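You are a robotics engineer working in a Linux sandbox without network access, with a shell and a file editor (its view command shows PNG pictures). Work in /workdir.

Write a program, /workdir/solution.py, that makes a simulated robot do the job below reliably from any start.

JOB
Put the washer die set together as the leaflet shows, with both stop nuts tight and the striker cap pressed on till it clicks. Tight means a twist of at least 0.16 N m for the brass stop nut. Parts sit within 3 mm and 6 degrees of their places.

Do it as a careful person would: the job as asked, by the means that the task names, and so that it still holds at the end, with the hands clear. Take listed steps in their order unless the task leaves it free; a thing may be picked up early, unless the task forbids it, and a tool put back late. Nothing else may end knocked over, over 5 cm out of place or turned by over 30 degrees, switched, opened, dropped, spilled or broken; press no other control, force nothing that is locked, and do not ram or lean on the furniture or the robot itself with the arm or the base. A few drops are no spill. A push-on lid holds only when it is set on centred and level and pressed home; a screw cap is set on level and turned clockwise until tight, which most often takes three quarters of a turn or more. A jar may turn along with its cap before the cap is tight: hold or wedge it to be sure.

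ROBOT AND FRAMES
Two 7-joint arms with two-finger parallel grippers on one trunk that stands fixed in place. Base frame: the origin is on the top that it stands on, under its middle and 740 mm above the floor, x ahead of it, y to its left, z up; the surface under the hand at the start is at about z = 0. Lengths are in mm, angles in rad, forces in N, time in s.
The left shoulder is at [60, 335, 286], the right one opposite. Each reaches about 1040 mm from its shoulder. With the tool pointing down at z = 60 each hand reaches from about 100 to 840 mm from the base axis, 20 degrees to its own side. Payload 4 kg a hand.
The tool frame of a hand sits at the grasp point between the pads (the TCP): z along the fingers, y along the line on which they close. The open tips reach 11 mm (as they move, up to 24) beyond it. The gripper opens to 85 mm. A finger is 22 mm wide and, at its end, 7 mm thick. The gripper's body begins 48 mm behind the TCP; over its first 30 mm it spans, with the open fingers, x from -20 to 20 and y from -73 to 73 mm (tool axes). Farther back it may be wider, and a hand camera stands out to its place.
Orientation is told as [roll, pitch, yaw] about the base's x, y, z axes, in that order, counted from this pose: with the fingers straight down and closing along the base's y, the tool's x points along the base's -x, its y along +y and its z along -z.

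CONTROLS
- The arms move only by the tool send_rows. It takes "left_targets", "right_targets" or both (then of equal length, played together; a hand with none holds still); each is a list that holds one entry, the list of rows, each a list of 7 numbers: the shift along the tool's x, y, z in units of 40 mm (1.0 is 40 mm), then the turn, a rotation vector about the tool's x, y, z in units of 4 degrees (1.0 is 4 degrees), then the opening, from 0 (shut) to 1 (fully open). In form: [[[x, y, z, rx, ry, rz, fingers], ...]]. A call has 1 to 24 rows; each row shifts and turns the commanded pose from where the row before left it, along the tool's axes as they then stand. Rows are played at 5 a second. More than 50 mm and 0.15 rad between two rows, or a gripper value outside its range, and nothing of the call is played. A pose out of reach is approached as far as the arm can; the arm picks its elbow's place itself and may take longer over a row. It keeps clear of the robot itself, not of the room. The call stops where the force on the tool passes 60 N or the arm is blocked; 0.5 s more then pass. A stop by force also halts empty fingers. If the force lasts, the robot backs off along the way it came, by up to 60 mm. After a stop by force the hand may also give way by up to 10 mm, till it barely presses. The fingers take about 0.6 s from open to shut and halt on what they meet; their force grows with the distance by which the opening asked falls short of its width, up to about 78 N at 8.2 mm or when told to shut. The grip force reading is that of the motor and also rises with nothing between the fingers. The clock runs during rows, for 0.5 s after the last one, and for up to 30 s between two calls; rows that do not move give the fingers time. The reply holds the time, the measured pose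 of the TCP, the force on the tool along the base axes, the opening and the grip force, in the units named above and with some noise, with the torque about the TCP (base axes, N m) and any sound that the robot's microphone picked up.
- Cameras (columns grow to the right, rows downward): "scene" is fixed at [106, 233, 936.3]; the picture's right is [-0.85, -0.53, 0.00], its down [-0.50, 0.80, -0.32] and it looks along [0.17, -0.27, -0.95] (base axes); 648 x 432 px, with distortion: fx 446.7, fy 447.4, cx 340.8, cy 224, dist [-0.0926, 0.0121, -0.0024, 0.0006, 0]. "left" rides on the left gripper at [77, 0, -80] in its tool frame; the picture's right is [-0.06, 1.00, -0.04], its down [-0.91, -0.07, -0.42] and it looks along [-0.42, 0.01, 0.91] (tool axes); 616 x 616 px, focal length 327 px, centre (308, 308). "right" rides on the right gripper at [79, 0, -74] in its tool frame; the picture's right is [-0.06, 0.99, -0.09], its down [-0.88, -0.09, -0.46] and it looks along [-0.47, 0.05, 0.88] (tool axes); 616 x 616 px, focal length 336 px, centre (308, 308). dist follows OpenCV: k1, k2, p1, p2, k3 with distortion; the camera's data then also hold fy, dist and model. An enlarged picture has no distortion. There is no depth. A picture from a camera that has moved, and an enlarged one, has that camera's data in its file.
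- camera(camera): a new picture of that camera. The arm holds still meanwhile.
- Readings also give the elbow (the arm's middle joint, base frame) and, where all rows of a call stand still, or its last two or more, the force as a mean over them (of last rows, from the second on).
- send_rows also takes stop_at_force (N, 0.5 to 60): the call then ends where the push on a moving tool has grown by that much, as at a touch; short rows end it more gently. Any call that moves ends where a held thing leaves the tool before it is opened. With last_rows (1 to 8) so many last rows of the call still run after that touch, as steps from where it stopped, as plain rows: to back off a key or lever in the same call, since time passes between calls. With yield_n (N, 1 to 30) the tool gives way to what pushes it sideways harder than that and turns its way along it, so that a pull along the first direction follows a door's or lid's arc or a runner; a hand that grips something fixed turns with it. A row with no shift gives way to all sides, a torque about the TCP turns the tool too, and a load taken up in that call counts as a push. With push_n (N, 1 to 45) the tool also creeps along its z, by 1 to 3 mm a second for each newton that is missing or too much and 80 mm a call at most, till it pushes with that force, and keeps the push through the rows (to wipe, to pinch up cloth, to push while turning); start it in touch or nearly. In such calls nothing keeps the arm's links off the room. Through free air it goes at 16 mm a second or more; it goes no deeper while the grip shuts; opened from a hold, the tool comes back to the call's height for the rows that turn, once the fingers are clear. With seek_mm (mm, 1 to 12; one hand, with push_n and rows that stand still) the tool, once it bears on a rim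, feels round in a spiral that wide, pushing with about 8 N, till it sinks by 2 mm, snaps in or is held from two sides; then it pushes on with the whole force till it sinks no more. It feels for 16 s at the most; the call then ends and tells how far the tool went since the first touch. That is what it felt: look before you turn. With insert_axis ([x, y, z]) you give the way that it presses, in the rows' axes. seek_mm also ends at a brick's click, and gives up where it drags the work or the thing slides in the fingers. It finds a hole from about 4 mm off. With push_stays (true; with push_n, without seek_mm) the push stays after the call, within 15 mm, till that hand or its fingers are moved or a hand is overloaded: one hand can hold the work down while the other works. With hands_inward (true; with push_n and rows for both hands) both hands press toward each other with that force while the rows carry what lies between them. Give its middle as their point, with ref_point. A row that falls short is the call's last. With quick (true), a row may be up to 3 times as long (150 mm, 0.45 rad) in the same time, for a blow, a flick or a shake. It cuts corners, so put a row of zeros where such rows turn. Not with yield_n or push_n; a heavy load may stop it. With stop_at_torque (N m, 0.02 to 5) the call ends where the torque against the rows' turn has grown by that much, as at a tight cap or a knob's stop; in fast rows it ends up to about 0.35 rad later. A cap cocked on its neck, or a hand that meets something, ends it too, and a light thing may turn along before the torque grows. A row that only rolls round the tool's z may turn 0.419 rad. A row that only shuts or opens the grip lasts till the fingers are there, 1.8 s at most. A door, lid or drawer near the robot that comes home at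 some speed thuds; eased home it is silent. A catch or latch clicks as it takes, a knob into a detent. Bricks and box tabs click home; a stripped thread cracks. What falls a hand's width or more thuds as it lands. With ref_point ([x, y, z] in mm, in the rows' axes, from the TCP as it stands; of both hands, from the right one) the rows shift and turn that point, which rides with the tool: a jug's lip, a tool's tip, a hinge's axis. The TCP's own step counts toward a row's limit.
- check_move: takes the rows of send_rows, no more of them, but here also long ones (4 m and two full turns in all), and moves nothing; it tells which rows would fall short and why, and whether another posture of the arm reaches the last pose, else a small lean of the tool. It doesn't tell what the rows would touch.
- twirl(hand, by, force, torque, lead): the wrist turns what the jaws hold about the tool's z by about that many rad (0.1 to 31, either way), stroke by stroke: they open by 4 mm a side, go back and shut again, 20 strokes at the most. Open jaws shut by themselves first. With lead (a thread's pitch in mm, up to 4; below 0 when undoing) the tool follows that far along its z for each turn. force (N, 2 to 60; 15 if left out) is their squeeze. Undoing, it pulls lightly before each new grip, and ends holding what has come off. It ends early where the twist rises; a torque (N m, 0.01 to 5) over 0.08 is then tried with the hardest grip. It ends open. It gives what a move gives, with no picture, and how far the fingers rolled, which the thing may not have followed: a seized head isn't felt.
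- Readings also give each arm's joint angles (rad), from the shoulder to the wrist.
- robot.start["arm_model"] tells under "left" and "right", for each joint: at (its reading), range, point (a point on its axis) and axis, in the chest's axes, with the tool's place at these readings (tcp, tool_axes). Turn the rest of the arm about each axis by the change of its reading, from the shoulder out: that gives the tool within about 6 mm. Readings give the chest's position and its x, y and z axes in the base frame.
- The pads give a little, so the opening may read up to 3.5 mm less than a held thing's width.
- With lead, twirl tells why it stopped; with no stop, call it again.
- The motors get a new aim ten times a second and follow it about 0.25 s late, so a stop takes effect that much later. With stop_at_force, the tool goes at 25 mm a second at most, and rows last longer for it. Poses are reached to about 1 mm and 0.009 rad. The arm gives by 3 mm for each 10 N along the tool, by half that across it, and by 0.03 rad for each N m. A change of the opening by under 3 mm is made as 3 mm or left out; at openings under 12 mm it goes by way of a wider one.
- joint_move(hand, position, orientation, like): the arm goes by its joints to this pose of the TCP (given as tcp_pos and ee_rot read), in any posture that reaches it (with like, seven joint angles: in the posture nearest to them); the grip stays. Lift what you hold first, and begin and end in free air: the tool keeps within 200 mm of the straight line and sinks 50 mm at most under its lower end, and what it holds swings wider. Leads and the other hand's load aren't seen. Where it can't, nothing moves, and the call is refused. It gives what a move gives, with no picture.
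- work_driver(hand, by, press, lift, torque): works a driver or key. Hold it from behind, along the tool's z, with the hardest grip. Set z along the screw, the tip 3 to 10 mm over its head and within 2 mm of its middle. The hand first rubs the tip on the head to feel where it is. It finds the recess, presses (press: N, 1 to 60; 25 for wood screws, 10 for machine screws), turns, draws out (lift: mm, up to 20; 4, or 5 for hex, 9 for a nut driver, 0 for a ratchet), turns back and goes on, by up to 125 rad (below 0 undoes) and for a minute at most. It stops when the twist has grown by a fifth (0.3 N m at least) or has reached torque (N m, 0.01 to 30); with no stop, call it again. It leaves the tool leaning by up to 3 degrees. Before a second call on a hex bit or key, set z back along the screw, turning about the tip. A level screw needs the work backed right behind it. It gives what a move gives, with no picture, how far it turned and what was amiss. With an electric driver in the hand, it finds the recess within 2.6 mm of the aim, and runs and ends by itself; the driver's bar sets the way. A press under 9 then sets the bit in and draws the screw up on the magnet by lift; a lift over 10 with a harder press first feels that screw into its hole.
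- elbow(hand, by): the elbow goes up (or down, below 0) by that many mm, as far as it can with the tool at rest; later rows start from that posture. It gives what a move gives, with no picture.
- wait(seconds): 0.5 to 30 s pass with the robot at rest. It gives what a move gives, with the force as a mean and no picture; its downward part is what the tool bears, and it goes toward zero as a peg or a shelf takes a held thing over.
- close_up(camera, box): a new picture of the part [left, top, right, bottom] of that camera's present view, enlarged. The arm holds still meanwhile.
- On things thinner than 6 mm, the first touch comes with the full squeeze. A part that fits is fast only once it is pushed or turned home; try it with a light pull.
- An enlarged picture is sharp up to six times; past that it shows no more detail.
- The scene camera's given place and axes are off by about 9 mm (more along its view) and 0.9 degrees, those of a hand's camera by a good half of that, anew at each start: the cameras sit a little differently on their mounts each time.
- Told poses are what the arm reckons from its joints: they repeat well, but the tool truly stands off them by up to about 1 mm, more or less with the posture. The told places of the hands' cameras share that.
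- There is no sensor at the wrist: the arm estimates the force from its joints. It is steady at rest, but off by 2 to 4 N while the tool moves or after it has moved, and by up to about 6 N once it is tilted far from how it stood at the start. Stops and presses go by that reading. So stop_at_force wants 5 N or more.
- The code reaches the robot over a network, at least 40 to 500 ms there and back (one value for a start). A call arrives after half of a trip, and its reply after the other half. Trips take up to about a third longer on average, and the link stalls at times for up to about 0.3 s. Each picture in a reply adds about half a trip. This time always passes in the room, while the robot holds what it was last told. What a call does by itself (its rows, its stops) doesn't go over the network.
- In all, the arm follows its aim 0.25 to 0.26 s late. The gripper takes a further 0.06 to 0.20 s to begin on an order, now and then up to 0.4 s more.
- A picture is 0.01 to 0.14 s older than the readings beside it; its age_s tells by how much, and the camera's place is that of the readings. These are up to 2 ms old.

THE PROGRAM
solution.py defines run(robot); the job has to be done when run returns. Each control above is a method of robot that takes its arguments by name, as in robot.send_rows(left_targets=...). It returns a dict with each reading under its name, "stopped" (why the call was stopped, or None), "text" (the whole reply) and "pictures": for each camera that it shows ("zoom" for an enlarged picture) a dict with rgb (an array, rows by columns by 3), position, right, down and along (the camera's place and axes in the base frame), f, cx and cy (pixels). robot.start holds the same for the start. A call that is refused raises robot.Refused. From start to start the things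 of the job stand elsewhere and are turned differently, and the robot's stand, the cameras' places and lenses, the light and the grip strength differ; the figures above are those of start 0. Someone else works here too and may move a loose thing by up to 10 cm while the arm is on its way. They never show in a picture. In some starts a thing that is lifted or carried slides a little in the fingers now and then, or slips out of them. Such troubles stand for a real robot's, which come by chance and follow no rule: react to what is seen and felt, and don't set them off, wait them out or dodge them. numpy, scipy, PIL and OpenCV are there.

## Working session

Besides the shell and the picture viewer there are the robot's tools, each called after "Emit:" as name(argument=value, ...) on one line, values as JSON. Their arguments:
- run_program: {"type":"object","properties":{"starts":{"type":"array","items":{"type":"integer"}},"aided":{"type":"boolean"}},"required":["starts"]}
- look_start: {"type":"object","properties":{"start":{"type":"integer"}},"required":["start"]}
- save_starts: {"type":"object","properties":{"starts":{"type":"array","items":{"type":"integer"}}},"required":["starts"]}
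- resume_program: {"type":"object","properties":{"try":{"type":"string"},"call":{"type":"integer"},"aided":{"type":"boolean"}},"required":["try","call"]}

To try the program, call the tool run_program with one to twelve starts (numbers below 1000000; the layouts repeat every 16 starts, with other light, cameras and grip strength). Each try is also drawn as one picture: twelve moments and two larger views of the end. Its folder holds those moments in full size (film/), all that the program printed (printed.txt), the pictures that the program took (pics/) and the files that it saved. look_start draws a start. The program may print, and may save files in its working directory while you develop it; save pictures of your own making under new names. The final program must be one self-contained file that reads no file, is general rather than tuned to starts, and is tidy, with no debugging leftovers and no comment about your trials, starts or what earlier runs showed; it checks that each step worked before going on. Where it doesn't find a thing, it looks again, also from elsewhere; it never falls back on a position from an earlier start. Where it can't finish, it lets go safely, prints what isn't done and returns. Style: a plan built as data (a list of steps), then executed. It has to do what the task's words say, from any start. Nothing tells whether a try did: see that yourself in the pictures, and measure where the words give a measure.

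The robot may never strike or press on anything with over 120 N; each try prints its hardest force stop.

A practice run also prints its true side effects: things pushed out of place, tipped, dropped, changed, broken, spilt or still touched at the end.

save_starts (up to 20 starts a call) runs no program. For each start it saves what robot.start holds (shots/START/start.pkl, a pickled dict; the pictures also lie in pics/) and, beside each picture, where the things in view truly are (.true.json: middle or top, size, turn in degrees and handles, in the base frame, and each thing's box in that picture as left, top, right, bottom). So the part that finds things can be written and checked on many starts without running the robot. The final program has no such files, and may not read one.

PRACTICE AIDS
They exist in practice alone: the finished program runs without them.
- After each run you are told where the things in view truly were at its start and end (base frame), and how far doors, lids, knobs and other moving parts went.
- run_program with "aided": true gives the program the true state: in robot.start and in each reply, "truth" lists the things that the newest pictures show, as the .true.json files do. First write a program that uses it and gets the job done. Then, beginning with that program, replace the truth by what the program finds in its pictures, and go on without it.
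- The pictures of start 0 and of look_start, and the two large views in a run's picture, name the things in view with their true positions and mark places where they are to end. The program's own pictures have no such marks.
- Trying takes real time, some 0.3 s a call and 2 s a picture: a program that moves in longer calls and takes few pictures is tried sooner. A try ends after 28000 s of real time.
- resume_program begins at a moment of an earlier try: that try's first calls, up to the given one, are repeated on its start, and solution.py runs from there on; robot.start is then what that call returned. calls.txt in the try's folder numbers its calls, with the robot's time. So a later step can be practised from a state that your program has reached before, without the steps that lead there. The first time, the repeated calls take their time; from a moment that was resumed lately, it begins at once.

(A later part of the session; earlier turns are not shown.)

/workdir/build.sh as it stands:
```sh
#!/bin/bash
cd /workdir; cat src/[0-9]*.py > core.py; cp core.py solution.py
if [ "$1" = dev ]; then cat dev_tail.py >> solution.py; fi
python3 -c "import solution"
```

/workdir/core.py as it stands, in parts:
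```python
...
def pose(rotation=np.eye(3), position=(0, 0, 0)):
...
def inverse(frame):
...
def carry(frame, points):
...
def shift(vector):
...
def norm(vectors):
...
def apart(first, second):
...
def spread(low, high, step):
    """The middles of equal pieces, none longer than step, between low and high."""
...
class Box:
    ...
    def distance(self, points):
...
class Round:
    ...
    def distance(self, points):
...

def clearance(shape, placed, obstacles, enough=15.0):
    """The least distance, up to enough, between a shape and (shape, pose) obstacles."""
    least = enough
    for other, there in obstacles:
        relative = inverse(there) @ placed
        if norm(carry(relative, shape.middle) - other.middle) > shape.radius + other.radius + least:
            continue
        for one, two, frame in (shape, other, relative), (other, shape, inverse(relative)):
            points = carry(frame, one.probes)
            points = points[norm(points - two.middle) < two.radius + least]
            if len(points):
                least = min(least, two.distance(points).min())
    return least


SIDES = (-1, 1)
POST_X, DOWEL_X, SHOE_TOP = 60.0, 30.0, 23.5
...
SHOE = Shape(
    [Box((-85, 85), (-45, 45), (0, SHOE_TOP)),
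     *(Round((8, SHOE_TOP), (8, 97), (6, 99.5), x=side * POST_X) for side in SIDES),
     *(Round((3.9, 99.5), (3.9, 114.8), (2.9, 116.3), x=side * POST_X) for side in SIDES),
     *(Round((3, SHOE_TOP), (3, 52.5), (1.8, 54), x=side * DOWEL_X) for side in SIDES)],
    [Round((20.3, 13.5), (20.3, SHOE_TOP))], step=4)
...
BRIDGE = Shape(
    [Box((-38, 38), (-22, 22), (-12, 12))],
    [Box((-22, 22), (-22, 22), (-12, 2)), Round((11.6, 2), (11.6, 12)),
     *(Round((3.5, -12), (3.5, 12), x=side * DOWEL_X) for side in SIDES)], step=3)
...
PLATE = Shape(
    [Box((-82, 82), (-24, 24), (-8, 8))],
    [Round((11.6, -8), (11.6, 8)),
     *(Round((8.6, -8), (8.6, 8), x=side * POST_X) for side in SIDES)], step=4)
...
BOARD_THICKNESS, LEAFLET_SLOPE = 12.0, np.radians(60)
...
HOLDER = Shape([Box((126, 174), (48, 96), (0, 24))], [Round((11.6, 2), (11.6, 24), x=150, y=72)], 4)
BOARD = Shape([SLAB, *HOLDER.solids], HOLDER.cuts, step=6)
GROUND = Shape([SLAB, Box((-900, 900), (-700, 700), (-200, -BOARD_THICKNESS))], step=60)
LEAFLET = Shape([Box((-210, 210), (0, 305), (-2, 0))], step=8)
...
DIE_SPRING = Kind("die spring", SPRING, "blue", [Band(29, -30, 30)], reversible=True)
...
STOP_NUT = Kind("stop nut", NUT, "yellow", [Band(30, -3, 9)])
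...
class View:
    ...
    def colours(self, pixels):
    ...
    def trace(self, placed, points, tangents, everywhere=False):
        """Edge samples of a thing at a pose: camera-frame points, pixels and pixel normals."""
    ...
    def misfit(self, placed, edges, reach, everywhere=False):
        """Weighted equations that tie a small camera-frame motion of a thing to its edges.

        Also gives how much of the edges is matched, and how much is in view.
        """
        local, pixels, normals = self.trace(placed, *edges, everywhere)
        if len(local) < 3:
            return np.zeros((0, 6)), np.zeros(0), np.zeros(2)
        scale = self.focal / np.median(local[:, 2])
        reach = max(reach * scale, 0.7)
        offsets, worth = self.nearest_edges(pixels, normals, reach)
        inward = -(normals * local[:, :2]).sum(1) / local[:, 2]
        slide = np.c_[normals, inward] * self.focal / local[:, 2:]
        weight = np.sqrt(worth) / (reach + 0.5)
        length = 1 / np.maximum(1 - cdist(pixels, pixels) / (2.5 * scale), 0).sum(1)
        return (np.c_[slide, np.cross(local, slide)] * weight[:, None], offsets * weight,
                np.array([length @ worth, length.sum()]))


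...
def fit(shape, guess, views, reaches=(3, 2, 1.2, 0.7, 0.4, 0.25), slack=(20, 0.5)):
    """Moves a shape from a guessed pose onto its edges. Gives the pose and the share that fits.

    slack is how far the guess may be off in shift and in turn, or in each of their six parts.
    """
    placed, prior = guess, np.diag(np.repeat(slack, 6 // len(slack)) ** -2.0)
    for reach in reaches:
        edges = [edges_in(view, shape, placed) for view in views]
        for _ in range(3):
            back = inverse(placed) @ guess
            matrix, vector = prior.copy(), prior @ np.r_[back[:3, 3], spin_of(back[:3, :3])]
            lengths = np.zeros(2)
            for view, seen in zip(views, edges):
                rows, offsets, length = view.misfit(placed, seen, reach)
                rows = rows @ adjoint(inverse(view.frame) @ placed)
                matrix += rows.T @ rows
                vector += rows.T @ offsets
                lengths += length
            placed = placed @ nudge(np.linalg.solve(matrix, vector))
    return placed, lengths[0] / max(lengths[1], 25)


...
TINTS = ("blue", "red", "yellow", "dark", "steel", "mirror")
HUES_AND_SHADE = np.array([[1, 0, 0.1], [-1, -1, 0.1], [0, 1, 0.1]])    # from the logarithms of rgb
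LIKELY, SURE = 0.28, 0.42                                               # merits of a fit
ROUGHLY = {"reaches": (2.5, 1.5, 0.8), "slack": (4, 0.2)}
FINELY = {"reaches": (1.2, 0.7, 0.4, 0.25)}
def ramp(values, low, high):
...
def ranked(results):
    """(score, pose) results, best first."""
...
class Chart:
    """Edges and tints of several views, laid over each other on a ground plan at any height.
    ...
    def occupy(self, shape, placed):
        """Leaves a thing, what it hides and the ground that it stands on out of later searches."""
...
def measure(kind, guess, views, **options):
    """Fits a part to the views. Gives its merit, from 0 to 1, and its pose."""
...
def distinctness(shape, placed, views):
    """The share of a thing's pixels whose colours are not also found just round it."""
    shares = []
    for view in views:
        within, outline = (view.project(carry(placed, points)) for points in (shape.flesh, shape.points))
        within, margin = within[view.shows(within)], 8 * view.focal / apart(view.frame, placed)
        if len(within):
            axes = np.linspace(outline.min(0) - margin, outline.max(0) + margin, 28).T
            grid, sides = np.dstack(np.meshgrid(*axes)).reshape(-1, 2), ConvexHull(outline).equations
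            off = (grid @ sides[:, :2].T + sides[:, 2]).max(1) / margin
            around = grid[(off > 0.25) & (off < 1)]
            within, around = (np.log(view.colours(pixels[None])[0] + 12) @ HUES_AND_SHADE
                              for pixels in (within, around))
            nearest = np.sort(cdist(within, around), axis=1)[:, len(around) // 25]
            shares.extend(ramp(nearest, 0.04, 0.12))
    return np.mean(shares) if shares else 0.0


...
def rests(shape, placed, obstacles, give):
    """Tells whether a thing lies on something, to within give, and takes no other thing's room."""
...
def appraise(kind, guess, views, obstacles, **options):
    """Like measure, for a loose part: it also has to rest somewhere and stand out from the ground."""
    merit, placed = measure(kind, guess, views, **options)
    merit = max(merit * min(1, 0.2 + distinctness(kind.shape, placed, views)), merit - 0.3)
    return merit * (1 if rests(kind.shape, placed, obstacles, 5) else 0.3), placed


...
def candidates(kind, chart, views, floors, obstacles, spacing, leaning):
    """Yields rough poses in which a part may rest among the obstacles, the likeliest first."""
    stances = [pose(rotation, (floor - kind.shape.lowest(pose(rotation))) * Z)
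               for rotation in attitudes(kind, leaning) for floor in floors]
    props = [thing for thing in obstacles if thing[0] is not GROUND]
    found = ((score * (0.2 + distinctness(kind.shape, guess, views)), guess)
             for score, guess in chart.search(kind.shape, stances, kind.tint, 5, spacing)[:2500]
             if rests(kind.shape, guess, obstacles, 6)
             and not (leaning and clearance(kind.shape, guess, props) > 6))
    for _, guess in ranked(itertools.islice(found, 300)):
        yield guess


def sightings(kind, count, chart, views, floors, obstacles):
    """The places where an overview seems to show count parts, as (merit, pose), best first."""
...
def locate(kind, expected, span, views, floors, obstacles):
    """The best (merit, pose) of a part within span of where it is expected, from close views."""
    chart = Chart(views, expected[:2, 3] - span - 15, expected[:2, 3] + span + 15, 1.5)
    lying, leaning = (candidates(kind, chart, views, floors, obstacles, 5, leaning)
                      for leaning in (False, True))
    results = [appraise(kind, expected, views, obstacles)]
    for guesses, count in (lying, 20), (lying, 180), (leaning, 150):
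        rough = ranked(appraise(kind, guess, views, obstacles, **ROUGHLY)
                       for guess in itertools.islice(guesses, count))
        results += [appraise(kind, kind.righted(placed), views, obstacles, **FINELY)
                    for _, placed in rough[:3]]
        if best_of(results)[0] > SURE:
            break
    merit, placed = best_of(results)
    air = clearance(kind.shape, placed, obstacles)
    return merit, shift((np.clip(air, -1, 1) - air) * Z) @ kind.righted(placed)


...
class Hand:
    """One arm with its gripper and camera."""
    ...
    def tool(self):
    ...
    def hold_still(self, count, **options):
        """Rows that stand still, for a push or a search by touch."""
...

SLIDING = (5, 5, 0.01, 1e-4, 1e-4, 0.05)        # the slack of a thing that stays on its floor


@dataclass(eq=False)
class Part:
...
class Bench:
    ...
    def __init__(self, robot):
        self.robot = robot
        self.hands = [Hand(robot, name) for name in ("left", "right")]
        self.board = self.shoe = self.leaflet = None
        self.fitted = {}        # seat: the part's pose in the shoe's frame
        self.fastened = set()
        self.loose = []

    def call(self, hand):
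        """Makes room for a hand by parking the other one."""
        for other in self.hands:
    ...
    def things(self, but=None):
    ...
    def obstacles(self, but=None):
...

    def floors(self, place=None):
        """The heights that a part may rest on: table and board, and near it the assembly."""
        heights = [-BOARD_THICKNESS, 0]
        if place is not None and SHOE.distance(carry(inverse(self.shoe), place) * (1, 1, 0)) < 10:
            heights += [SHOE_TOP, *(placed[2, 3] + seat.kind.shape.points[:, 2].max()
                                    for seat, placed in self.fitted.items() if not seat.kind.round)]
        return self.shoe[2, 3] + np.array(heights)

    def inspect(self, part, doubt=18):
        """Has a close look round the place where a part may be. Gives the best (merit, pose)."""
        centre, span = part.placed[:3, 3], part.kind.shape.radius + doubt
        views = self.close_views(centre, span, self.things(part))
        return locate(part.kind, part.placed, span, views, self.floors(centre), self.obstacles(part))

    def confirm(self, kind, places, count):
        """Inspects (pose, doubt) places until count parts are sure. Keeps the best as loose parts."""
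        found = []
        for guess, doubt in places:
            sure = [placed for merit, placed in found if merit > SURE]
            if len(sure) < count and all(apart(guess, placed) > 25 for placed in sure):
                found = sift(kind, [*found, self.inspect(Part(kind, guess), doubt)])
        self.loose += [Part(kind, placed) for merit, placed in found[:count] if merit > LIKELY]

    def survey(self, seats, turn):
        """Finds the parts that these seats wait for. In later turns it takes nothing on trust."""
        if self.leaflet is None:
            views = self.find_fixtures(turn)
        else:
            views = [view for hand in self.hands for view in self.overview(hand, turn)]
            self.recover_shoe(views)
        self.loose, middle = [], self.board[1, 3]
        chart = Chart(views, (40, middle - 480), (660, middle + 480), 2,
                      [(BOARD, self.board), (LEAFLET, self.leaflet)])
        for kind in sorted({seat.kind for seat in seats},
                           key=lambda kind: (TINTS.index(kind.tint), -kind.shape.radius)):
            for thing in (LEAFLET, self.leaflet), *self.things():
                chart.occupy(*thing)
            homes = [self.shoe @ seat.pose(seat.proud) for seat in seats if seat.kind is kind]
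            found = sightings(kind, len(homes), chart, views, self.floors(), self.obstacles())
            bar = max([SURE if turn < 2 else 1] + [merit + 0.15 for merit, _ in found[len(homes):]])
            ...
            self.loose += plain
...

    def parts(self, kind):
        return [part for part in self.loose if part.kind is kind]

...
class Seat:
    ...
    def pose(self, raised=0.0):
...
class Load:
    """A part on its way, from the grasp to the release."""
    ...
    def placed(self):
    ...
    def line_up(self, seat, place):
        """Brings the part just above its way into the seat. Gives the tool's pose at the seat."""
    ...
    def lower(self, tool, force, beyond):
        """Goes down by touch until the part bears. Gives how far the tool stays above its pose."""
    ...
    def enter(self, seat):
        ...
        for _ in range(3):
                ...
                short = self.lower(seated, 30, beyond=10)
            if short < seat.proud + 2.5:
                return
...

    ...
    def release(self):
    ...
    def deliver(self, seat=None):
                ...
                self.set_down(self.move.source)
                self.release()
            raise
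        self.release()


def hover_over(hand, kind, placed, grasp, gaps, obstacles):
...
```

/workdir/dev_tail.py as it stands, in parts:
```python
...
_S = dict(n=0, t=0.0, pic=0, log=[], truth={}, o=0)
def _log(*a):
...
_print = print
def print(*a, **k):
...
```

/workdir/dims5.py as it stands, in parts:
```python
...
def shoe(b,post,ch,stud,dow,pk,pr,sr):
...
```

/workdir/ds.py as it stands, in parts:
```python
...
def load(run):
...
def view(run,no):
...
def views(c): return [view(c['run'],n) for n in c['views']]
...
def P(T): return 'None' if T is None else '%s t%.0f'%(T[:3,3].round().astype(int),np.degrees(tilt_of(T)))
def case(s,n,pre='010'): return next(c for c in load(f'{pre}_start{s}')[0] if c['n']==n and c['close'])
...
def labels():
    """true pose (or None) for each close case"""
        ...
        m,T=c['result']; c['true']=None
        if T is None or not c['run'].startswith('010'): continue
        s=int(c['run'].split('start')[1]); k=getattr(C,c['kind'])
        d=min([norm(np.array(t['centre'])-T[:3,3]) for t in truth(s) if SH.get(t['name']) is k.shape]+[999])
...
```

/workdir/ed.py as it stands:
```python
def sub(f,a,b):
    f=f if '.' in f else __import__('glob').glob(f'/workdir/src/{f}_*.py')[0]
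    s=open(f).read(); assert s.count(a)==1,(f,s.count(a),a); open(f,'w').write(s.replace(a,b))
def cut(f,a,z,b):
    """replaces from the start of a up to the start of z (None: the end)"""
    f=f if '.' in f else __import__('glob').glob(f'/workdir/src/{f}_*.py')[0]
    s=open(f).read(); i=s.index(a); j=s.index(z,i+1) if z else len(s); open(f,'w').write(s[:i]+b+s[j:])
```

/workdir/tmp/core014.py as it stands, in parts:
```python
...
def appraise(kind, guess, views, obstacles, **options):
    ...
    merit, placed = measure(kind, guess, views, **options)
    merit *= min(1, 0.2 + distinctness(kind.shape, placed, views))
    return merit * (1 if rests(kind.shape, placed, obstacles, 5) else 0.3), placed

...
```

```bash
cd /workdir && python3 - <<'EOF'
from ed import *
cut('1','def clearance(','SIDES = (-1, 1)','''def nearings(shape, placed, obstacles, enough):
    """Yields probes of a shape and of (shape, pose) obstacles, and their distances to each other."""
    for other, there in obstacles:
        relative = inverse(there) @ placed
        if norm(carry(relative, shape.middle) - other.middle) > shape.radius + other.radius + enough:
            continue
        for one, frame, two, back in (shape, relative, other, there), \\
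                                     (other, inverse(relative), shape, placed):
            points = carry(frame, one.probes)
            points = points[norm(points - two.middle) < two.radius + enough]
            if len(points):
                yield carry(back, points), two.distance(points)


def clearance(shape, placed, obstacles, enough=15.0):
    """The least distance, up to enough, between a shape and (shape, pose) obstacles."""
    return min([enough, *(gaps.min() for _, gaps in nearings(shape, placed, obstacles, enough))])


def balanced(shape, placed, obstacles, give):
    """Tells whether a thing touches obstacles, to within give, on all sides of its middle."""
    touches = [points[gaps < give] for points, gaps in nearings(shape, placed, obstacles, give)]
    spokes = np.vstack([np.zeros((0, 3)), *touches])[:, :2] - placed[:2, 3]
    bearings = spread(0, 2 * np.pi, 0.4)
    return len(spokes) > 0 and (spokes @ [np.cos(bearings), np.sin(bearings)]).max(0).min() > -1


''')
sub('3','''    props = [thing for thing in obstacles if thing[0] is not GROUND]
''','')
sub('3','''             and not (leaning and clearance(kind.shape, guess, props) > 6))''','''             and (not leaning or balanced(kind.shape, guess, obstacles, 7)))''')
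cut('3','''            within, around = (np.log(view''','''            shares.extend(ramp(nearest''','''            far = cdist(within, around) > 5.5 * margin
            within, around = (np.log(view.colours(pixels[None])[0] + 12) @ HUES_AND_SHADE
                              for pixels in (within, around))
            nearest = np.sort(cdist(within, around) + far, axis=1)[:, np.sum(~far) // len(far) // 25]
''')
sub('3','merit - 0.3)','merit - 0.3) ')
sub('3','''    merit = max(merit * min(1, 0.2 + distinctness(kind.shape, placed, views)), merit - 0.3) 
''','''    merit *= min(1, 0.2 + distinctness(kind.shape, placed, views))
''')
EOF
./build.sh; OMP_NUM_THREADS=1 timeout 570 python3 - < tmp/t2.py
```

```text
true 0.42217905945177586
228 300 ['[340 -43  85] t90', '[461   5  15] t68', '[461  -1  15] t68']
228 185 ['[388   5  60] t90', '[460 -24  25] t90', '[388  -6 109] t81']
   82 [424 -87  74] t56 [-7. -2.  2.] 0.53 0.53
   122 [425 -87  74] t56 [-2. -2. -1.] 0.52 0.53
true 0.3318238681357551
238 226 ['[ 456 -145   25] t90', '[ 456 -138   25] t90', '[ 456 -123   25] t90']
   134 [426 -90  74] t56 [-2. -2. -1.] 0.31 0.40
   143 [424 -88  62] t56 [-2. -2. -1.] 0.40 0.40
238 89 ['[391 -15 109] t81', '[393 -12  60] t90', '[394 -16  60] t90']
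```

```bash
cd /workdir && python3 - <<'EOF'
from ed import *
sub('3','(leaning, 150)','(leaning, 200)')
sub('ds.py',"        if T is None or not c['run'].startswith('010'): continue\n","""        if T is None: continue
        if not c['run'].startswith('010'):
            if m>.36 and (c['run'],c['n'])!=('014_start10',48): G.append((c['run'],c['kind'],m,T,c['n']))
            continue
""")
sub('t_loc.py',"else 4)","else 2)")
EOF
./build.sh; (python3 t_loc.py > tmp/loc.txt 2>&1 &); sleep 5; echo started
```

```text
started
```

```bash
cd /workdir && python3 - <<'EOF'
from ed import *
cut('6','        self.loose, middle = [], self.board[1, 3]','    def parts(self','''        middle, half = self.board[1, 3], min(480 + 70 * turn, 660)
        chart = Chart(views, (40, middle - half), (660, middle + half), 2,
                      [(BOARD, self.board), (LEAFLET, self.leaflet)])
        self.loose, wanted, leads = [], Counter(seat.kind for seat in seats), {}
        for kind in sorted(wanted, key=lambda kind: (TINTS.index(kind.tint), -kind.shape.radius)):
            for thing in (LEAFLET, self.leaflet), *self.things():
                chart.occupy(*thing)
            leads[kind] = sightings(kind, wanted[kind], chart, views, self.floors(), self.obstacles())
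            self.enlist(kind, leads[kind][:wanted[kind]], LIKELY)
        for kind, found in leads.items():
            self.loose = [part for part in self.loose if part.kind is not kind]
            rivals = [merit + 0.15 for merit, _ in found[wanted[kind]:]]
            self.enlist(kind, found, max([SURE if turn < 2 else 1, *rivals]))
            plain = len(self.parts(kind))
            places = [(merit, (placed, 25)) for merit, placed in found[plain:4]]
            places += self.hiding_places([seat for seat in seats if seat.kind is kind])
            self.confirm(kind, [place for _, place in ranked(places)], wanted[kind] - plain)

    def hiding_places(self, seats):
        """Where an overview may miss the part for these seats, as (likelihood, (pose, doubt))."""
        if seats[0].kind in self.dropped:
            x, y, _ = self.dropped[seats[0].kind]
            yield 0.2, (shift((x, y, self.shoe[2, 3] + 20)), 60)
        for seat in seats:
            yield 0.19, (self.shoe @ seat.pose(seat.proud), 18)
        for side in SIDES:
            yield 0.15, (self.shoe @ shift((45 * side, 0, 50)), 50)
        yield 0.1, (self.board @ shift(HOLDER.middle), 40)

''')
sub('6','''        self.loose += [Part(kind, placed) for merit, placed in found[:count] if merit > LIKELY]
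''','''        self.enlist(kind, found[:count], LIKELY)
''')
sub('6','''    def confirm(self''','''    def enlist(self, kind, found, least):
        self.loose += [Part(kind, placed) for merit, placed in found if merit > least]

    def confirm(self''')
sub('6','''        self.loose = []

    def call''','''        self.loose = []
        self.dropped = {}       # kind: where such a part last left the fingers

    def call''')
cut('6','    def floors(','    def inspect(','''    def floors(self, place=None, span=0):
        """The heights that a part may rest on: table, board, and flat things near a place."""
        heights = [self.shoe[2, 3] - BOARD_THICKNESS, self.shoe[2, 3]]
        for shape, placed in self.things() if span else ():
            if shape in FLAT_TOPS:
                x, y, _ = carry(inverse(placed), place)
                if shape.distance(np.array([x, y, FLAT_TOPS[shape]])) < span:
                    heights.append(placed[2, 3] + FLAT_TOPS[shape])
        return heights

''')
sub('6','''        return locate(part.kind, part.placed, span, views, self.floors(centre), self.obstacles(part))''',
'''        return locate(part.kind, part.placed, span, views, self.floors(centre, doubt),
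                      self.obstacles(part))''')
sub('6','''# the slack of a thing that stays on its floor
''','''# the slack of a thing that stays on its floor
FLAT_TOPS = {SHOE: SHOE_TOP, HOLDER: 24, BRIDGE: 12, PLATE: 8}
''')
sub('7','''                self.release()
            raise
''','''                self.release()
            else:
                self.bench.dropped[self.kind] = self.placed[:3, 3]
            raise
''')
cut('7','        for _ in range(3):\n            seated = self.line_up','            if short < seat.proud + 2.5:','''        for again in False, True, True:
            seated = self.line_up(seat, place)
            short = self.lower(seated, 12, beyond=2)
            if short > seat.proud + 2.5:
                if again:
                    down = -self.hand.aim[2, :3]
                    self.hand.hold_still(4, push_n=10, seek_mm=5, insert_axis=down.tolist())
                    seated[:2, 3] = self.hand.tool[:2, 3]
                short = self.lower(seated, 30 if short < seat.travel - 3 else 12, beyond=10)
''')
EOF
sed -n 92,101p runs/014_start12/calls.txt; grep -n "^\[\(9[5-9]\|10[0-2]\) " runs/014_start12/log.txt | cut -c1-260
cat > solution.py <<'EOF'
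import numpy as np
def show(tag,r,h): print(tag,r['time_s'],r[h+'_tcp_pos'],r[h+'_ft_force'],r[h+'_finger_gap'],r.get('stopped'),[l for l in r['text'].split('\n') if not l.startswith(('left_','right_','time','chest','stopped'))])
def run(robot):
    h='left' if robot.start['left_finger_gap']<40 else 'right'
    def go(tag,rows,**k): show(tag,robot.send_rows(**{h+'_targets':[[[x/40,y/40,z/40,0,0,0,20/85] for x,y,z in rows]]},**k),h)
    show('start',robot.start,h)
    go('seek',[(0,0,0)]*4,push_n=10,seek_mm=5,insert_axis=[0,0,1])
    go('still',[(0,0,0)]*2)
    robot.camera(camera=h)
    go('down',[(0,0,4)]*22,stop_at_force=12)
EOF
```

```text
92 254.0 s send_rows
93 255.7 s send_rows
94 255.9 s check_move
95 259.7 s send_rows
96 259.9 s close_up
97 260.5 s close_up
98 262.0 s send_rows
99 265.1 s send_rows
100 267.3 s send_rows
101 269.1 s send_rows
38:[96 260s]   fit#18 follow_shoe GROUP q0.66 [377.9  87.3   8.2] t0.0 y-88.1 moved [-0.4 -0.5  0. ]
39:[97 260s]   fit#19 look_at SPRING q0.57 [375.  147.6 169.4] t4.5 y153.4 moved [-1.6  0.4 -0.6]
40:[99 265s]    send_rows left {'stop_at_force': 12} pos [378.6 145.2 178.9] F [0.1, 0.0, 1.8] gap 28.0 | stopped in row 12 (left hand): the force on the tool changed by as much as was asked; the commanded pose now lies on the row's line, as far along as the t
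41:[99 265s] lower die spring short 75.9 drift [ 1.7 -0.  -0.2] t4.7 y-0.1 cpu 0.0
42:[100 267s]    send_rows left {'stop_at_force': 30} pos [378.3 145.1 178.7] F [0.0, -0.6, 1.2] gap 28.0 | stopped in row 7 (left hand): the force on the tool changed by as much as was asked; the commanded pose now lies on the row's line, as far along as the 
43:[100 267s] lower die spring short 75.7 drift [ 1.7 -0.  -0.2] t4.7 y-0.1 cpu 0.0
```

Emit:
resume_program(try="014_start12", call=100)

```text
start 12: the program ran to its end; ended at 280 s after 4 calls; force stops 0; side effects: die set spring is still touched; picture: runs/016_start12/film.png
truly, at the start (base frame, mm): die shoe middle [378.0, 87.0, 67.0], turned -88.0 degrees; die ring middle [350.0, -129.0, 20.0], turned 138.0 degrees; yellow stripper bridge middle [294.0, 282.0, 21.0], turned -71.0 degrees; blue die spring middle [210.0, 227.0, 39.0], turned -162.0 degrees; blue die spring middle [313.0, 343.0, 39.0], turned -135.0 degrees; punch plate middle [239.0, 109.0, 17.0], turned 90.0 degrees; blanking punch middle [363.0, -66.0, 45.0], turned 35.0 degrees; red striker cap middle [429.0, 253.0, 20.0], turned -73.0 degrees; brass stop nut middle [326.0, -168.0, 18.0], turned -135.0 degrees; brass stop nut middle [280.0, -183.0, 18.0], turned 15.0 degrees; washer die set leaflet middle [610.0, 128.0, 130.0], turned -89.0 degrees; washer die set kit board middle [343.0, 86.0, 15.0], turned -88.0 degrees
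truly, at the end (base frame, mm): die shoe middle [377.0, 87.0, 67.0], turned -88.0 degrees; die ring middle [377.0, 87.0, 34.0], turned -164.0 degrees; yellow stripper bridge middle [377.0, 87.0, 45.0], turned -88.0 degrees; blue die spring middle [376.0, 147.0, 63.0], turned -163.0 degrees; blue die spring middle [313.0, 343.0, 39.0], turned -135.0 degrees; punch plate middle [239.0, 109.0, 17.0], turned 90.0 degrees; blanking punch middle [362.0, -66.0, 45.0], turned 35.0 degrees; red striker cap middle [429.0, 253.0, 20.0], turned -73.0 degrees; brass stop nut middle [326.0, -168.0, 18.0], turned -135.0 degrees; brass stop nut middle [280.0, -183.0, 18.0], turned 15.0 degrees; washer die set kit board middle [343.0, 86.0, 15.0], turned -88.0 degrees; washer die set leaflet middle [610.0, 128.0, 130.0], turned -89.0 degrees
start 267.3 [378.1, 145.2, 178.7] [0.0, -0.6, 1.2] 28.0 stopped in row 7 (left hand): the force on the tool changed by as much as was asked; the commanded pose now lies on the row's line, as far along as the tool got ["left joints allow a turn about the tool's z of: [4.363, -4.189]"]
seek 276.6 [379.0, 146.2, 107.9] [2.4, -0.9, 1.0] 28.0 None ["left joints allow a turn about the tool's z of: [4.363, -4.189]", 'the left tool went since the first touch: [1.2, 0.3, -70.5]']
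still 277.8 [379.0, 146.2, 107.9] [2.4, -1.1, 0.4] 28.0 None ["left joints allow a turn about the tool's z of: [4.363, -4.189]"]
down 279.7 [378.9, 145.9, 103.2] [3.7, -1.6, -0.3] 28.0 stopped in row 4 (left hand): the force on the tool changed by as much as was asked; the commanded pose now lies on the row's line, as far along as the tool got ["left joints allow a turn about the tool's z of: [4.363, -4.189]"]
```

```bash
cd /workdir && cat tmp/loc.txt
```

```text
(no output)
```

```bash
cd /workdir && cat > stress_tail.py <<'EOF'


# ================================================================ practice only: drops on purpose
_play, _take = Hand.play, Load.take
def _stress_take(self):
    _take(self)
    rng = _S.setdefault("rng", np.random.default_rng(int(self.hand.lens.focal * 1000)))
    seen = _S.setdefault("drops", Counter())
    _S["drop"] = None
    if seen[self.kind] < 1 + (self.kind in (DIE_SPRING, STOP_NUT)) and rng.random() < 0.7:
        seen[self.kind] += 1
        _S["drop"] = int(rng.integers(5, 12 + apart(self.move.source, self.move.target) / 22))
def _stress_play(self, poses, **options):
    n = _S.get("drop")
    if n is not None and self.holding and not options and len(poses) > 1:
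        if n < len(poses):
            _S["drop"] = None
            if n and _play(self, poses[:n]): return self.reply["stopped"]
            self.opening = self.gap + 8
            _play(self, poses[n:n + 4]); _log("DROPPED at", self.tool[:3, 3])
            return "dropped on purpose"
        _S["drop"] -= len(poses)
    return _play(self, poses, **options)
Load.take, Hand.play = _stress_take, _stress_play
def print(*a, **k):
    _log("PRINT", *a)
    if a and str(a[0]).startswith(("Not done", "The die", "CRASH")): _print(*a)
EOF
cat > build.sh <<'EOF'
#!/bin/bash
cd /workdir; cat src/[0-9]*.py > core.py; cp core.py solution.py
if [ -n "$1" ]; then cat dev_tail.py >> solution.py; fi
if [ "$1" = stress ]; then cat stress_tail.py >> solution.py; fi
python3 -c "import solution"
EOF
./build.sh stress; sleep 540; cat tmp/loc.txt
```

```text
(no output)
```

```bash
cd /workdir && for i in $(seq 56); do [ -s tmp/loc.txt ] && break; sleep 10; done; cat tmp/loc.txt; ps aux | grep t_loc | head -3
```

```text
(no output)
```

```bash
cd /workdir && for i in $(seq 57); do [ -s tmp/loc.txt ] && break; sleep 10; done; cat tmp/loc.txt
```

```text
010 11 51 _PUNCH 0.39 [ 522 -145    8] t78 true None was 0.21
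010 11 74 _PUNCH 0.38 [ 522 -145    8] t77 true None was 0.22
010 13 180 SPRING 0.26 [113 249  12] t81 true None was 0.00
010 13 311 SPRING 0.55 [109 248  10] t89 true None was 0.40
010 6 52 _PLATE 0.25 [486  29  22] t46 true None was 0.23
010 6 56 _PLATE 0.25 [482  61  22] t46 true None was 0.23
010 6 199 _PLATE 0.30 [492 -37  19] t61 true None was 0.00
010 6 203 _PLATE 0.29 [488  -6  19] t62 true None was 0.00
010 6 207 _PLATE 0.28 [496 -56  19] t64 true None was 0.00
010 6 212 _PLATE 0.63 [221 303  13] t23 true None was 0.00
010 6 216 _PLATE 0.29 [481  39  23] t72 true None was 0.00
010 6 220 _PLATE 0.27 [487 -41  24] t80 true None was 0.00
010 6 336 _PLATE 0.30 [473 174  20] t51 true None was 0.35
010 6 340 _PLATE 0.62 [221 303  14] t24 true None was 0.00
010 6 379 _PLATE 0.31 [488  31  20] t50 true None was 0.00
010 6 387 _PLATE 0.26 [471 186  20] t50 true None was 0.00
010 6 392 _PLATE 0.31 [495 -61  19] t62 true None was 0.00
010 6 467 _PLATE 0.67 [221 303  13] t23 true None was 0.67
010 9 50 SPRING 0.57 [318 301   4] t89 true None was 0.06
010 9 551 OP_NUT 0.17 [363 -47  44] t44 true [359 -70  64] t88 was 0.00
010 9 561 OP_NUT 0.21 [370 -47  61] t22 true [359 -70  64] t88 was 0.70
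014 10 99 SPRING 0.22 [282 -75  43] t0 true [282 -75  41] t0 was 0.81
014 14 186 OP_NUT 0.29 [ 192 -297    8] t0 true None was 0.28
014 27 57 _PUNCH 0.53 [ 520 -145    7] t82 true None was 0.49
014 31 59 RIPPER 0.88 [366 329  23] t0 true [364 327  23] t0 was 0.86
014 9 210 _PLATE 0.38 [423 -87  65] t58 true None was 0.23
014 9 224 _PLATE 0.36 [423 -87  66] t58 true None was 0.27
014 9 228 _PLATE 0.29 [459   2  26] t84 true None was 0.29
014 9 233 _PLATE 0.34 [457  21  27] t79 true None was 0.13
014 9 238 _PLATE 0.33 [423 -87  65] t58 true None was 0.20
014 9 243 _PLATE 0.17 [456   6  75] t86 true [461  23  36] t90 was 0.10
014 9 270 _PLATE 0.34 [423 -87  65] t58 true None was 0.19
014 9 288 _PLATE 0.31 [460   8  18] t84 true None was 0.29
014 9 293 _PLATE 0.35 [457  23  27] t79 true None was 0.21
014 9 298 _PLATE 0.33 [423 -87  65] t58 true None was 0.18
014 9 318 _PLATE 0.44 [462  29  26] t90 true [461  23  36] t90 was 0.17
014 9 345 _PLATE 0.40 [423 -87  65] t58 true None was 0.25
014 9 409 _PLATE 0.37 [423 -87  65] t58 true None was 0.25
014 9 422 _PLATE 0.35 [463  23  22] t89 true None was 0.18
014 9 511 _PLATE 0.41 [461  11  33] t90 true [462  21  26] t90 was 0.26
014 9 552 _PLATE 0.37 [462  24  20] t90 true None was 0.23
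014 9 599 _PLATE 0.44 [423 -87  64] t58 true None was 0.22
014 9 612 _PLATE 0.38 [462  23  22] t88 true None was 0.15
014 9 637 _PLATE 0.39 [461   9  36] t90 true [462  21  26] t90 was 0.31
014 9 656 _PLATE 0.42 [461  35  33] t89 true [462  21  26] t90 was 0.17
('BLANKING_PUNCH', 'F') 20 [0.04 0.04 0.08 0.53] cpu 22.7
('BLANKING_PUNCH', 'T') 29 [0.49 0.57 0.71 0.79] cpu 2.6
('DIE_RING', 'T') 23 [0.61 0.63 0.74 0.83] cpu 2.3
('DIE_SPRING', 'F') 6 [0.01 0.01 0.23 0.57] cpu 6.4
('DIE_SPRING', 'T') 60 [0.22 0.52 0.65 0.73] cpu 2.2
('PUNCH_PLATE', 'F') 49 [0.04 0.06 0.28 0.67] cpu 41.4
('PUNCH_PLATE', 'T') 23 [0.44 0.62 0.67 0.78] cpu 5.3
('PUNCH_PLATE', 'W') 5 [0.17 0.25 0.41 0.44] cpu 27.7
('STOP_NUT', 'F') 23 [0.   0.02 0.07 0.29] cpu 13.9
('STOP_NUT', 'T') 63 [0.37 0.5  0.6  0.76] cpu 2.2
('STOP_NUT', 'W') 2 [0.17 0.17 0.19 0.21] cpu 23.0
('STRIKER_CAP', 'T') 23 [0.66 0.75 0.87 0.93] cpu 2.0
('STRIPPER', 'T') 23 [0.63 0.72 0.82 0.89] cpu 4.1
('STRIPPER', 'W') 1 [0.88 0.88 0.88 0.88] cpu 4.2
```

```bash
cd /workdir && python3 - <<'EOF'
from ed import *
sub('2','''        return (np.c_[slide, np.cross(local, slide)] * weight[:, None], offsets * weight,
                np.array([length @ worth, length.sum()]))
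''','''        matched = (normals.T * length * worth) @ normals + 0.1 * np.eye(2)
        shown = (normals.T * length) @ normals + 0.3 * np.eye(2)
        share = 2 / np.trace(np.linalg.solve(matched, shown))
        return (np.c_[slide, np.cross(local, slide)] * weight[:, None], offsets * weight,
                np.array([share, 1]) * length.sum())
''')
sub('2','''        Also gives how much of the edges is matched, and how much is in view.
''','''        Also gives how much of the edges is matched, and how much is in view. A match counts in
        full only where edges of all bearings take part in it.
''')
EOF
./build.sh stress; cat > tmp/t2.py <<'EOF'
from ds import *
k=STOP_NUT
for n in 551,561:
    c=case(9,n); V=views(c); ob=things(c['obstacles']); e=c['guess']; span=c['span']; T=case(9,561)['result'][1]
    print(n,P(e),span,c['floors'],'true',appraise(k,T,V,ob,**FINELY)[0],measure(k,T,V,**FINELY)[0],distinctness(k.shape,T,V),rests(k.shape,T,ob,5),clearance(k.shape,T,ob))
    ch=Chart(V,e[:2,3]-span-15,e[:2,3]+span+15,1.5)
    G=list(candidates(k,ch,V,c['floors'],ob,5,False)); print(c['n'],len(G),[P(g) for g in G[:3]])
    for i,g in [(i,g) for i,g in enumerate(G) if apart(g,T)<8][:4]:
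        print('  ',i,P(g),'%.2f'%(appraise(k,g,V,ob,**ROUGHLY)[0]))
R=pickle.load(open('tmp/loc.pkl','rb')); S={}
for c in labels():
    if (c['run'],c['n']) in R:
        m,T=R[c['run'],c['n']]
        if m<.2: continue
        m2,_=appraise(getattr(C,c['kind']),T,views(c),things(c['obstacles']),**FINELY)
        false='PLATE' in c['kind'] and T[0,3]>450
        S.setdefault((c['kind'],false),[]).append((m,m2))
        if not false and m2<.38: print(c['run'],c['n'],c['kind'],'%.2f %.2f'%(m,m2),P(T))
for k in sorted(S): print(k,len(S[k]),np.quantile(S[k],[0,.1,.5,1],axis=0).T.round(2).tolist())
EOF
timeout 570 python3 - < tmp/t2.py
```

```text
551 [377 -76  52] t0 67.0030879084786 [-10.36   1.64  25.14  49.64 101.64] true 0.0 0.0 0.0 True 0.036893769715536706
551 300 ['[365 -32 116] t88', '[365 -30 116] t68', '[364 -30 116] t68']
561 [353 -50  69] t90 29.003087908478605 [-10.36   1.64  25.14  49.64 101.64] true 0.03334520225210657 0.16672601126053285 0.0 True 0.036893769715536706
561 300 ['[364 -31 116] t88', '[360 -33 116] t68', '[363 -31 116] t88']
010_start11 74 BLANKING_PUNCH 0.38 0.38 [ 522 -145    8] t77
010_start11 246 STOP_NUT 0.37 0.36 [ 189 -272    1] t0
010_start13 42 DIE_SPRING 0.44 0.34 [110 248  10] t89
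010_start13 180 DIE_SPRING 0.26 0.31 [113 249  12] t81
010_start9 46 DIE_SPRING 0.53 0.36 [318 301   4] t90
010_start9 475 STOP_NUT 0.52 0.36 [221 -95  17] t90
010_start9 502 STOP_NUT 0.51 0.34 [221 -94  17] t90
010_start9 546 STOP_NUT 0.21 0.17 [362 -51  60] t19
010_start9 561 STOP_NUT 0.21 0.20 [370 -47  61] t22
014_start10 99 DIE_SPRING 0.22 0.21 [282 -75  43] t0
014_start14 186 STOP_NUT 0.29 0.28 [ 192 -297    8] t0
014_start27 38 DIE_SPRING 0.49 0.34 [386 256   5] t89
014_start27 128 DIE_SPRING 0.53 0.35 [386 256   5] t89
014_start9 224 PUNCH_PLATE 0.36 0.35 [423 -87  66] t58
014_start9 238 PUNCH_PLATE 0.33 0.33 [423 -87  65] t58
014_start9 270 PUNCH_PLATE 0.34 0.33 [423 -87  65] t58
014_start9 298 PUNCH_PLATE 0.33 0.32 [423 -87  65] t58
014_start9 409 PUNCH_PLATE 0.37 0.37 [423 -87  65] t58
('BLANKING_PUNCH', False) 32 [[0.38, 0.53, 0.7, 0.79], [0.38, 0.5, 0.68, 0.78]]
('DIE_RING', False) 23 [[0.61, 0.63, 0.74, 0.83], [0.59, 0.61, 0.73, 0.82]]
('DIE_SPRING', False) 63 [[0.22, 0.52, 0.65, 0.73], [0.21, 0.39, 0.63, 0.72]]
('PUNCH_PLATE', np.False_) 33 [[0.33, 0.36, 0.64, 0.78], [0.32, 0.36, 0.65, 0.74]]
('PUNCH_PLATE', np.True_) 23 [[0.25, 0.26, 0.31, 0.44], [0.02, 0.02, 0.04, 0.21]]
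('STOP_NUT', False) 66 [[0.21, 0.48, 0.6, 0.76], [0.17, 0.4, 0.58, 0.75]]
('STRIKER_CAP', False) 23 [[0.66, 0.75, 0.87, 0.93], [0.66, 0.77, 0.85, 0.92]]
('STRIPPER', False) 24 [[0.63, 0.72, 0.82, 0.89], [0.53, 0.72, 0.82, 0.88]]
```

```bash
cd /workdir && python3 - <<'EOF'
from ed import *
sub('2','''        share = 2 / np.trace(np.linalg.solve(matched, shown))
''','''        share = min(length @ worth / length.sum(), 2.6 / np.trace(np.linalg.solve(matched, shown)))
''')
cut('tmp/t2.py','k=STOP_NUT','R=pickle','')
sub('tmp/t2.py','if not false and m2<.38','if (m2>.15 if false else m2<.38 and m2<m-.03)')
EOF
./build.sh stress; timeout 570 python3 - < tmp/t2.py;  timeout 400 python3 t_over.py 0_start4 start13 start11 0_start6 0_start9 start27 start10 start0 | grep -v '^$'
```

```text
014_start9 422 PUNCH_PLATE 0.35 0.27 [463  23  22] t89
('BLANKING_PUNCH', False) 32 [[0.38, 0.53, 0.7, 0.79], [0.39, 0.54, 0.7, 0.79]]
('DIE_RING', False) 23 [[0.61, 0.63, 0.74, 0.83], [0.6, 0.62, 0.74, 0.83]]
('DIE_SPRING', False) 63 [[0.22, 0.52, 0.65, 0.73], [0.21, 0.5, 0.63, 0.72]]
('PUNCH_PLATE', np.False_) 33 [[0.33, 0.36, 0.64, 0.78], [0.33, 0.36, 0.64, 0.78]]
('PUNCH_PLATE', np.True_) 23 [[0.25, 0.26, 0.31, 0.44], [0.03, 0.03, 0.05, 0.27]]
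('STOP_NUT', False) 66 [[0.21, 0.48, 0.6, 0.76], [0.2, 0.45, 0.59, 0.76]]
('STRIKER_CAP', False) 23 [[0.66, 0.75, 0.87, 0.93], [0.67, 0.78, 0.86, 0.93]]
('STRIPPER', False) 24 [[0.63, 0.72, 0.82, 0.89], [0.63, 0.72, 0.82, 0.89]]
0: spr 66,65/0  cap 52/11  bri 67/5  nut 68,65/3  rin 61/8  pla 67/3  pun 47/5  cpu 28
11: spr 75,47/0  cap 76/14  bri 72/2  nut 66,64/6  rin 59/8  pla 71/7  pun 33/11  cpu 28
13: spr 62,36/0  cap 70/10  bri 68/11  nut 54,52/31  
   false stop nut [ 644 -235   13] t124 near (263, 'washer die set leaflet', [538.0, -23.0, 127.0])
rin 60/15  pla 71/2  pun 49/7  cpu 29
4: spr 45,30/0  cap 64/13  bri 61/12  nut 52,48/4  rin 52/6  pla 60/1  pun !/29  
   false blanking punch [435 171  49] t23 near (13, 'blanking punch', [429.0, 159.0, 46.0])
cpu 27
6: spr 69,39/0  cap 78/10  bri 67/3  nut 59,48/9  rin 47/11  pla 58/5  pun 45/10  cpu 26
9: spr 64,46/0  cap 82/14  bri 69/3  nut 64,59/5  rin 67/6  pla 66/3  pun 56/7  cpu 27
10: spr 66,65/0  cap 78/13  bri 60/7  nut 67,64/5  rin 57/15  pla 64/5  pun 30/17  cpu 27
27: spr 70,33/0  cap 73/12  bri 66/7  nut 69,64/4  rin 45/10  pla 71/3  pun 15/10  cpu 33
```

```bash
cd /workdir && ./build.sh stress && cp core.py tmp/core017.py
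```

```text
(no output)
```

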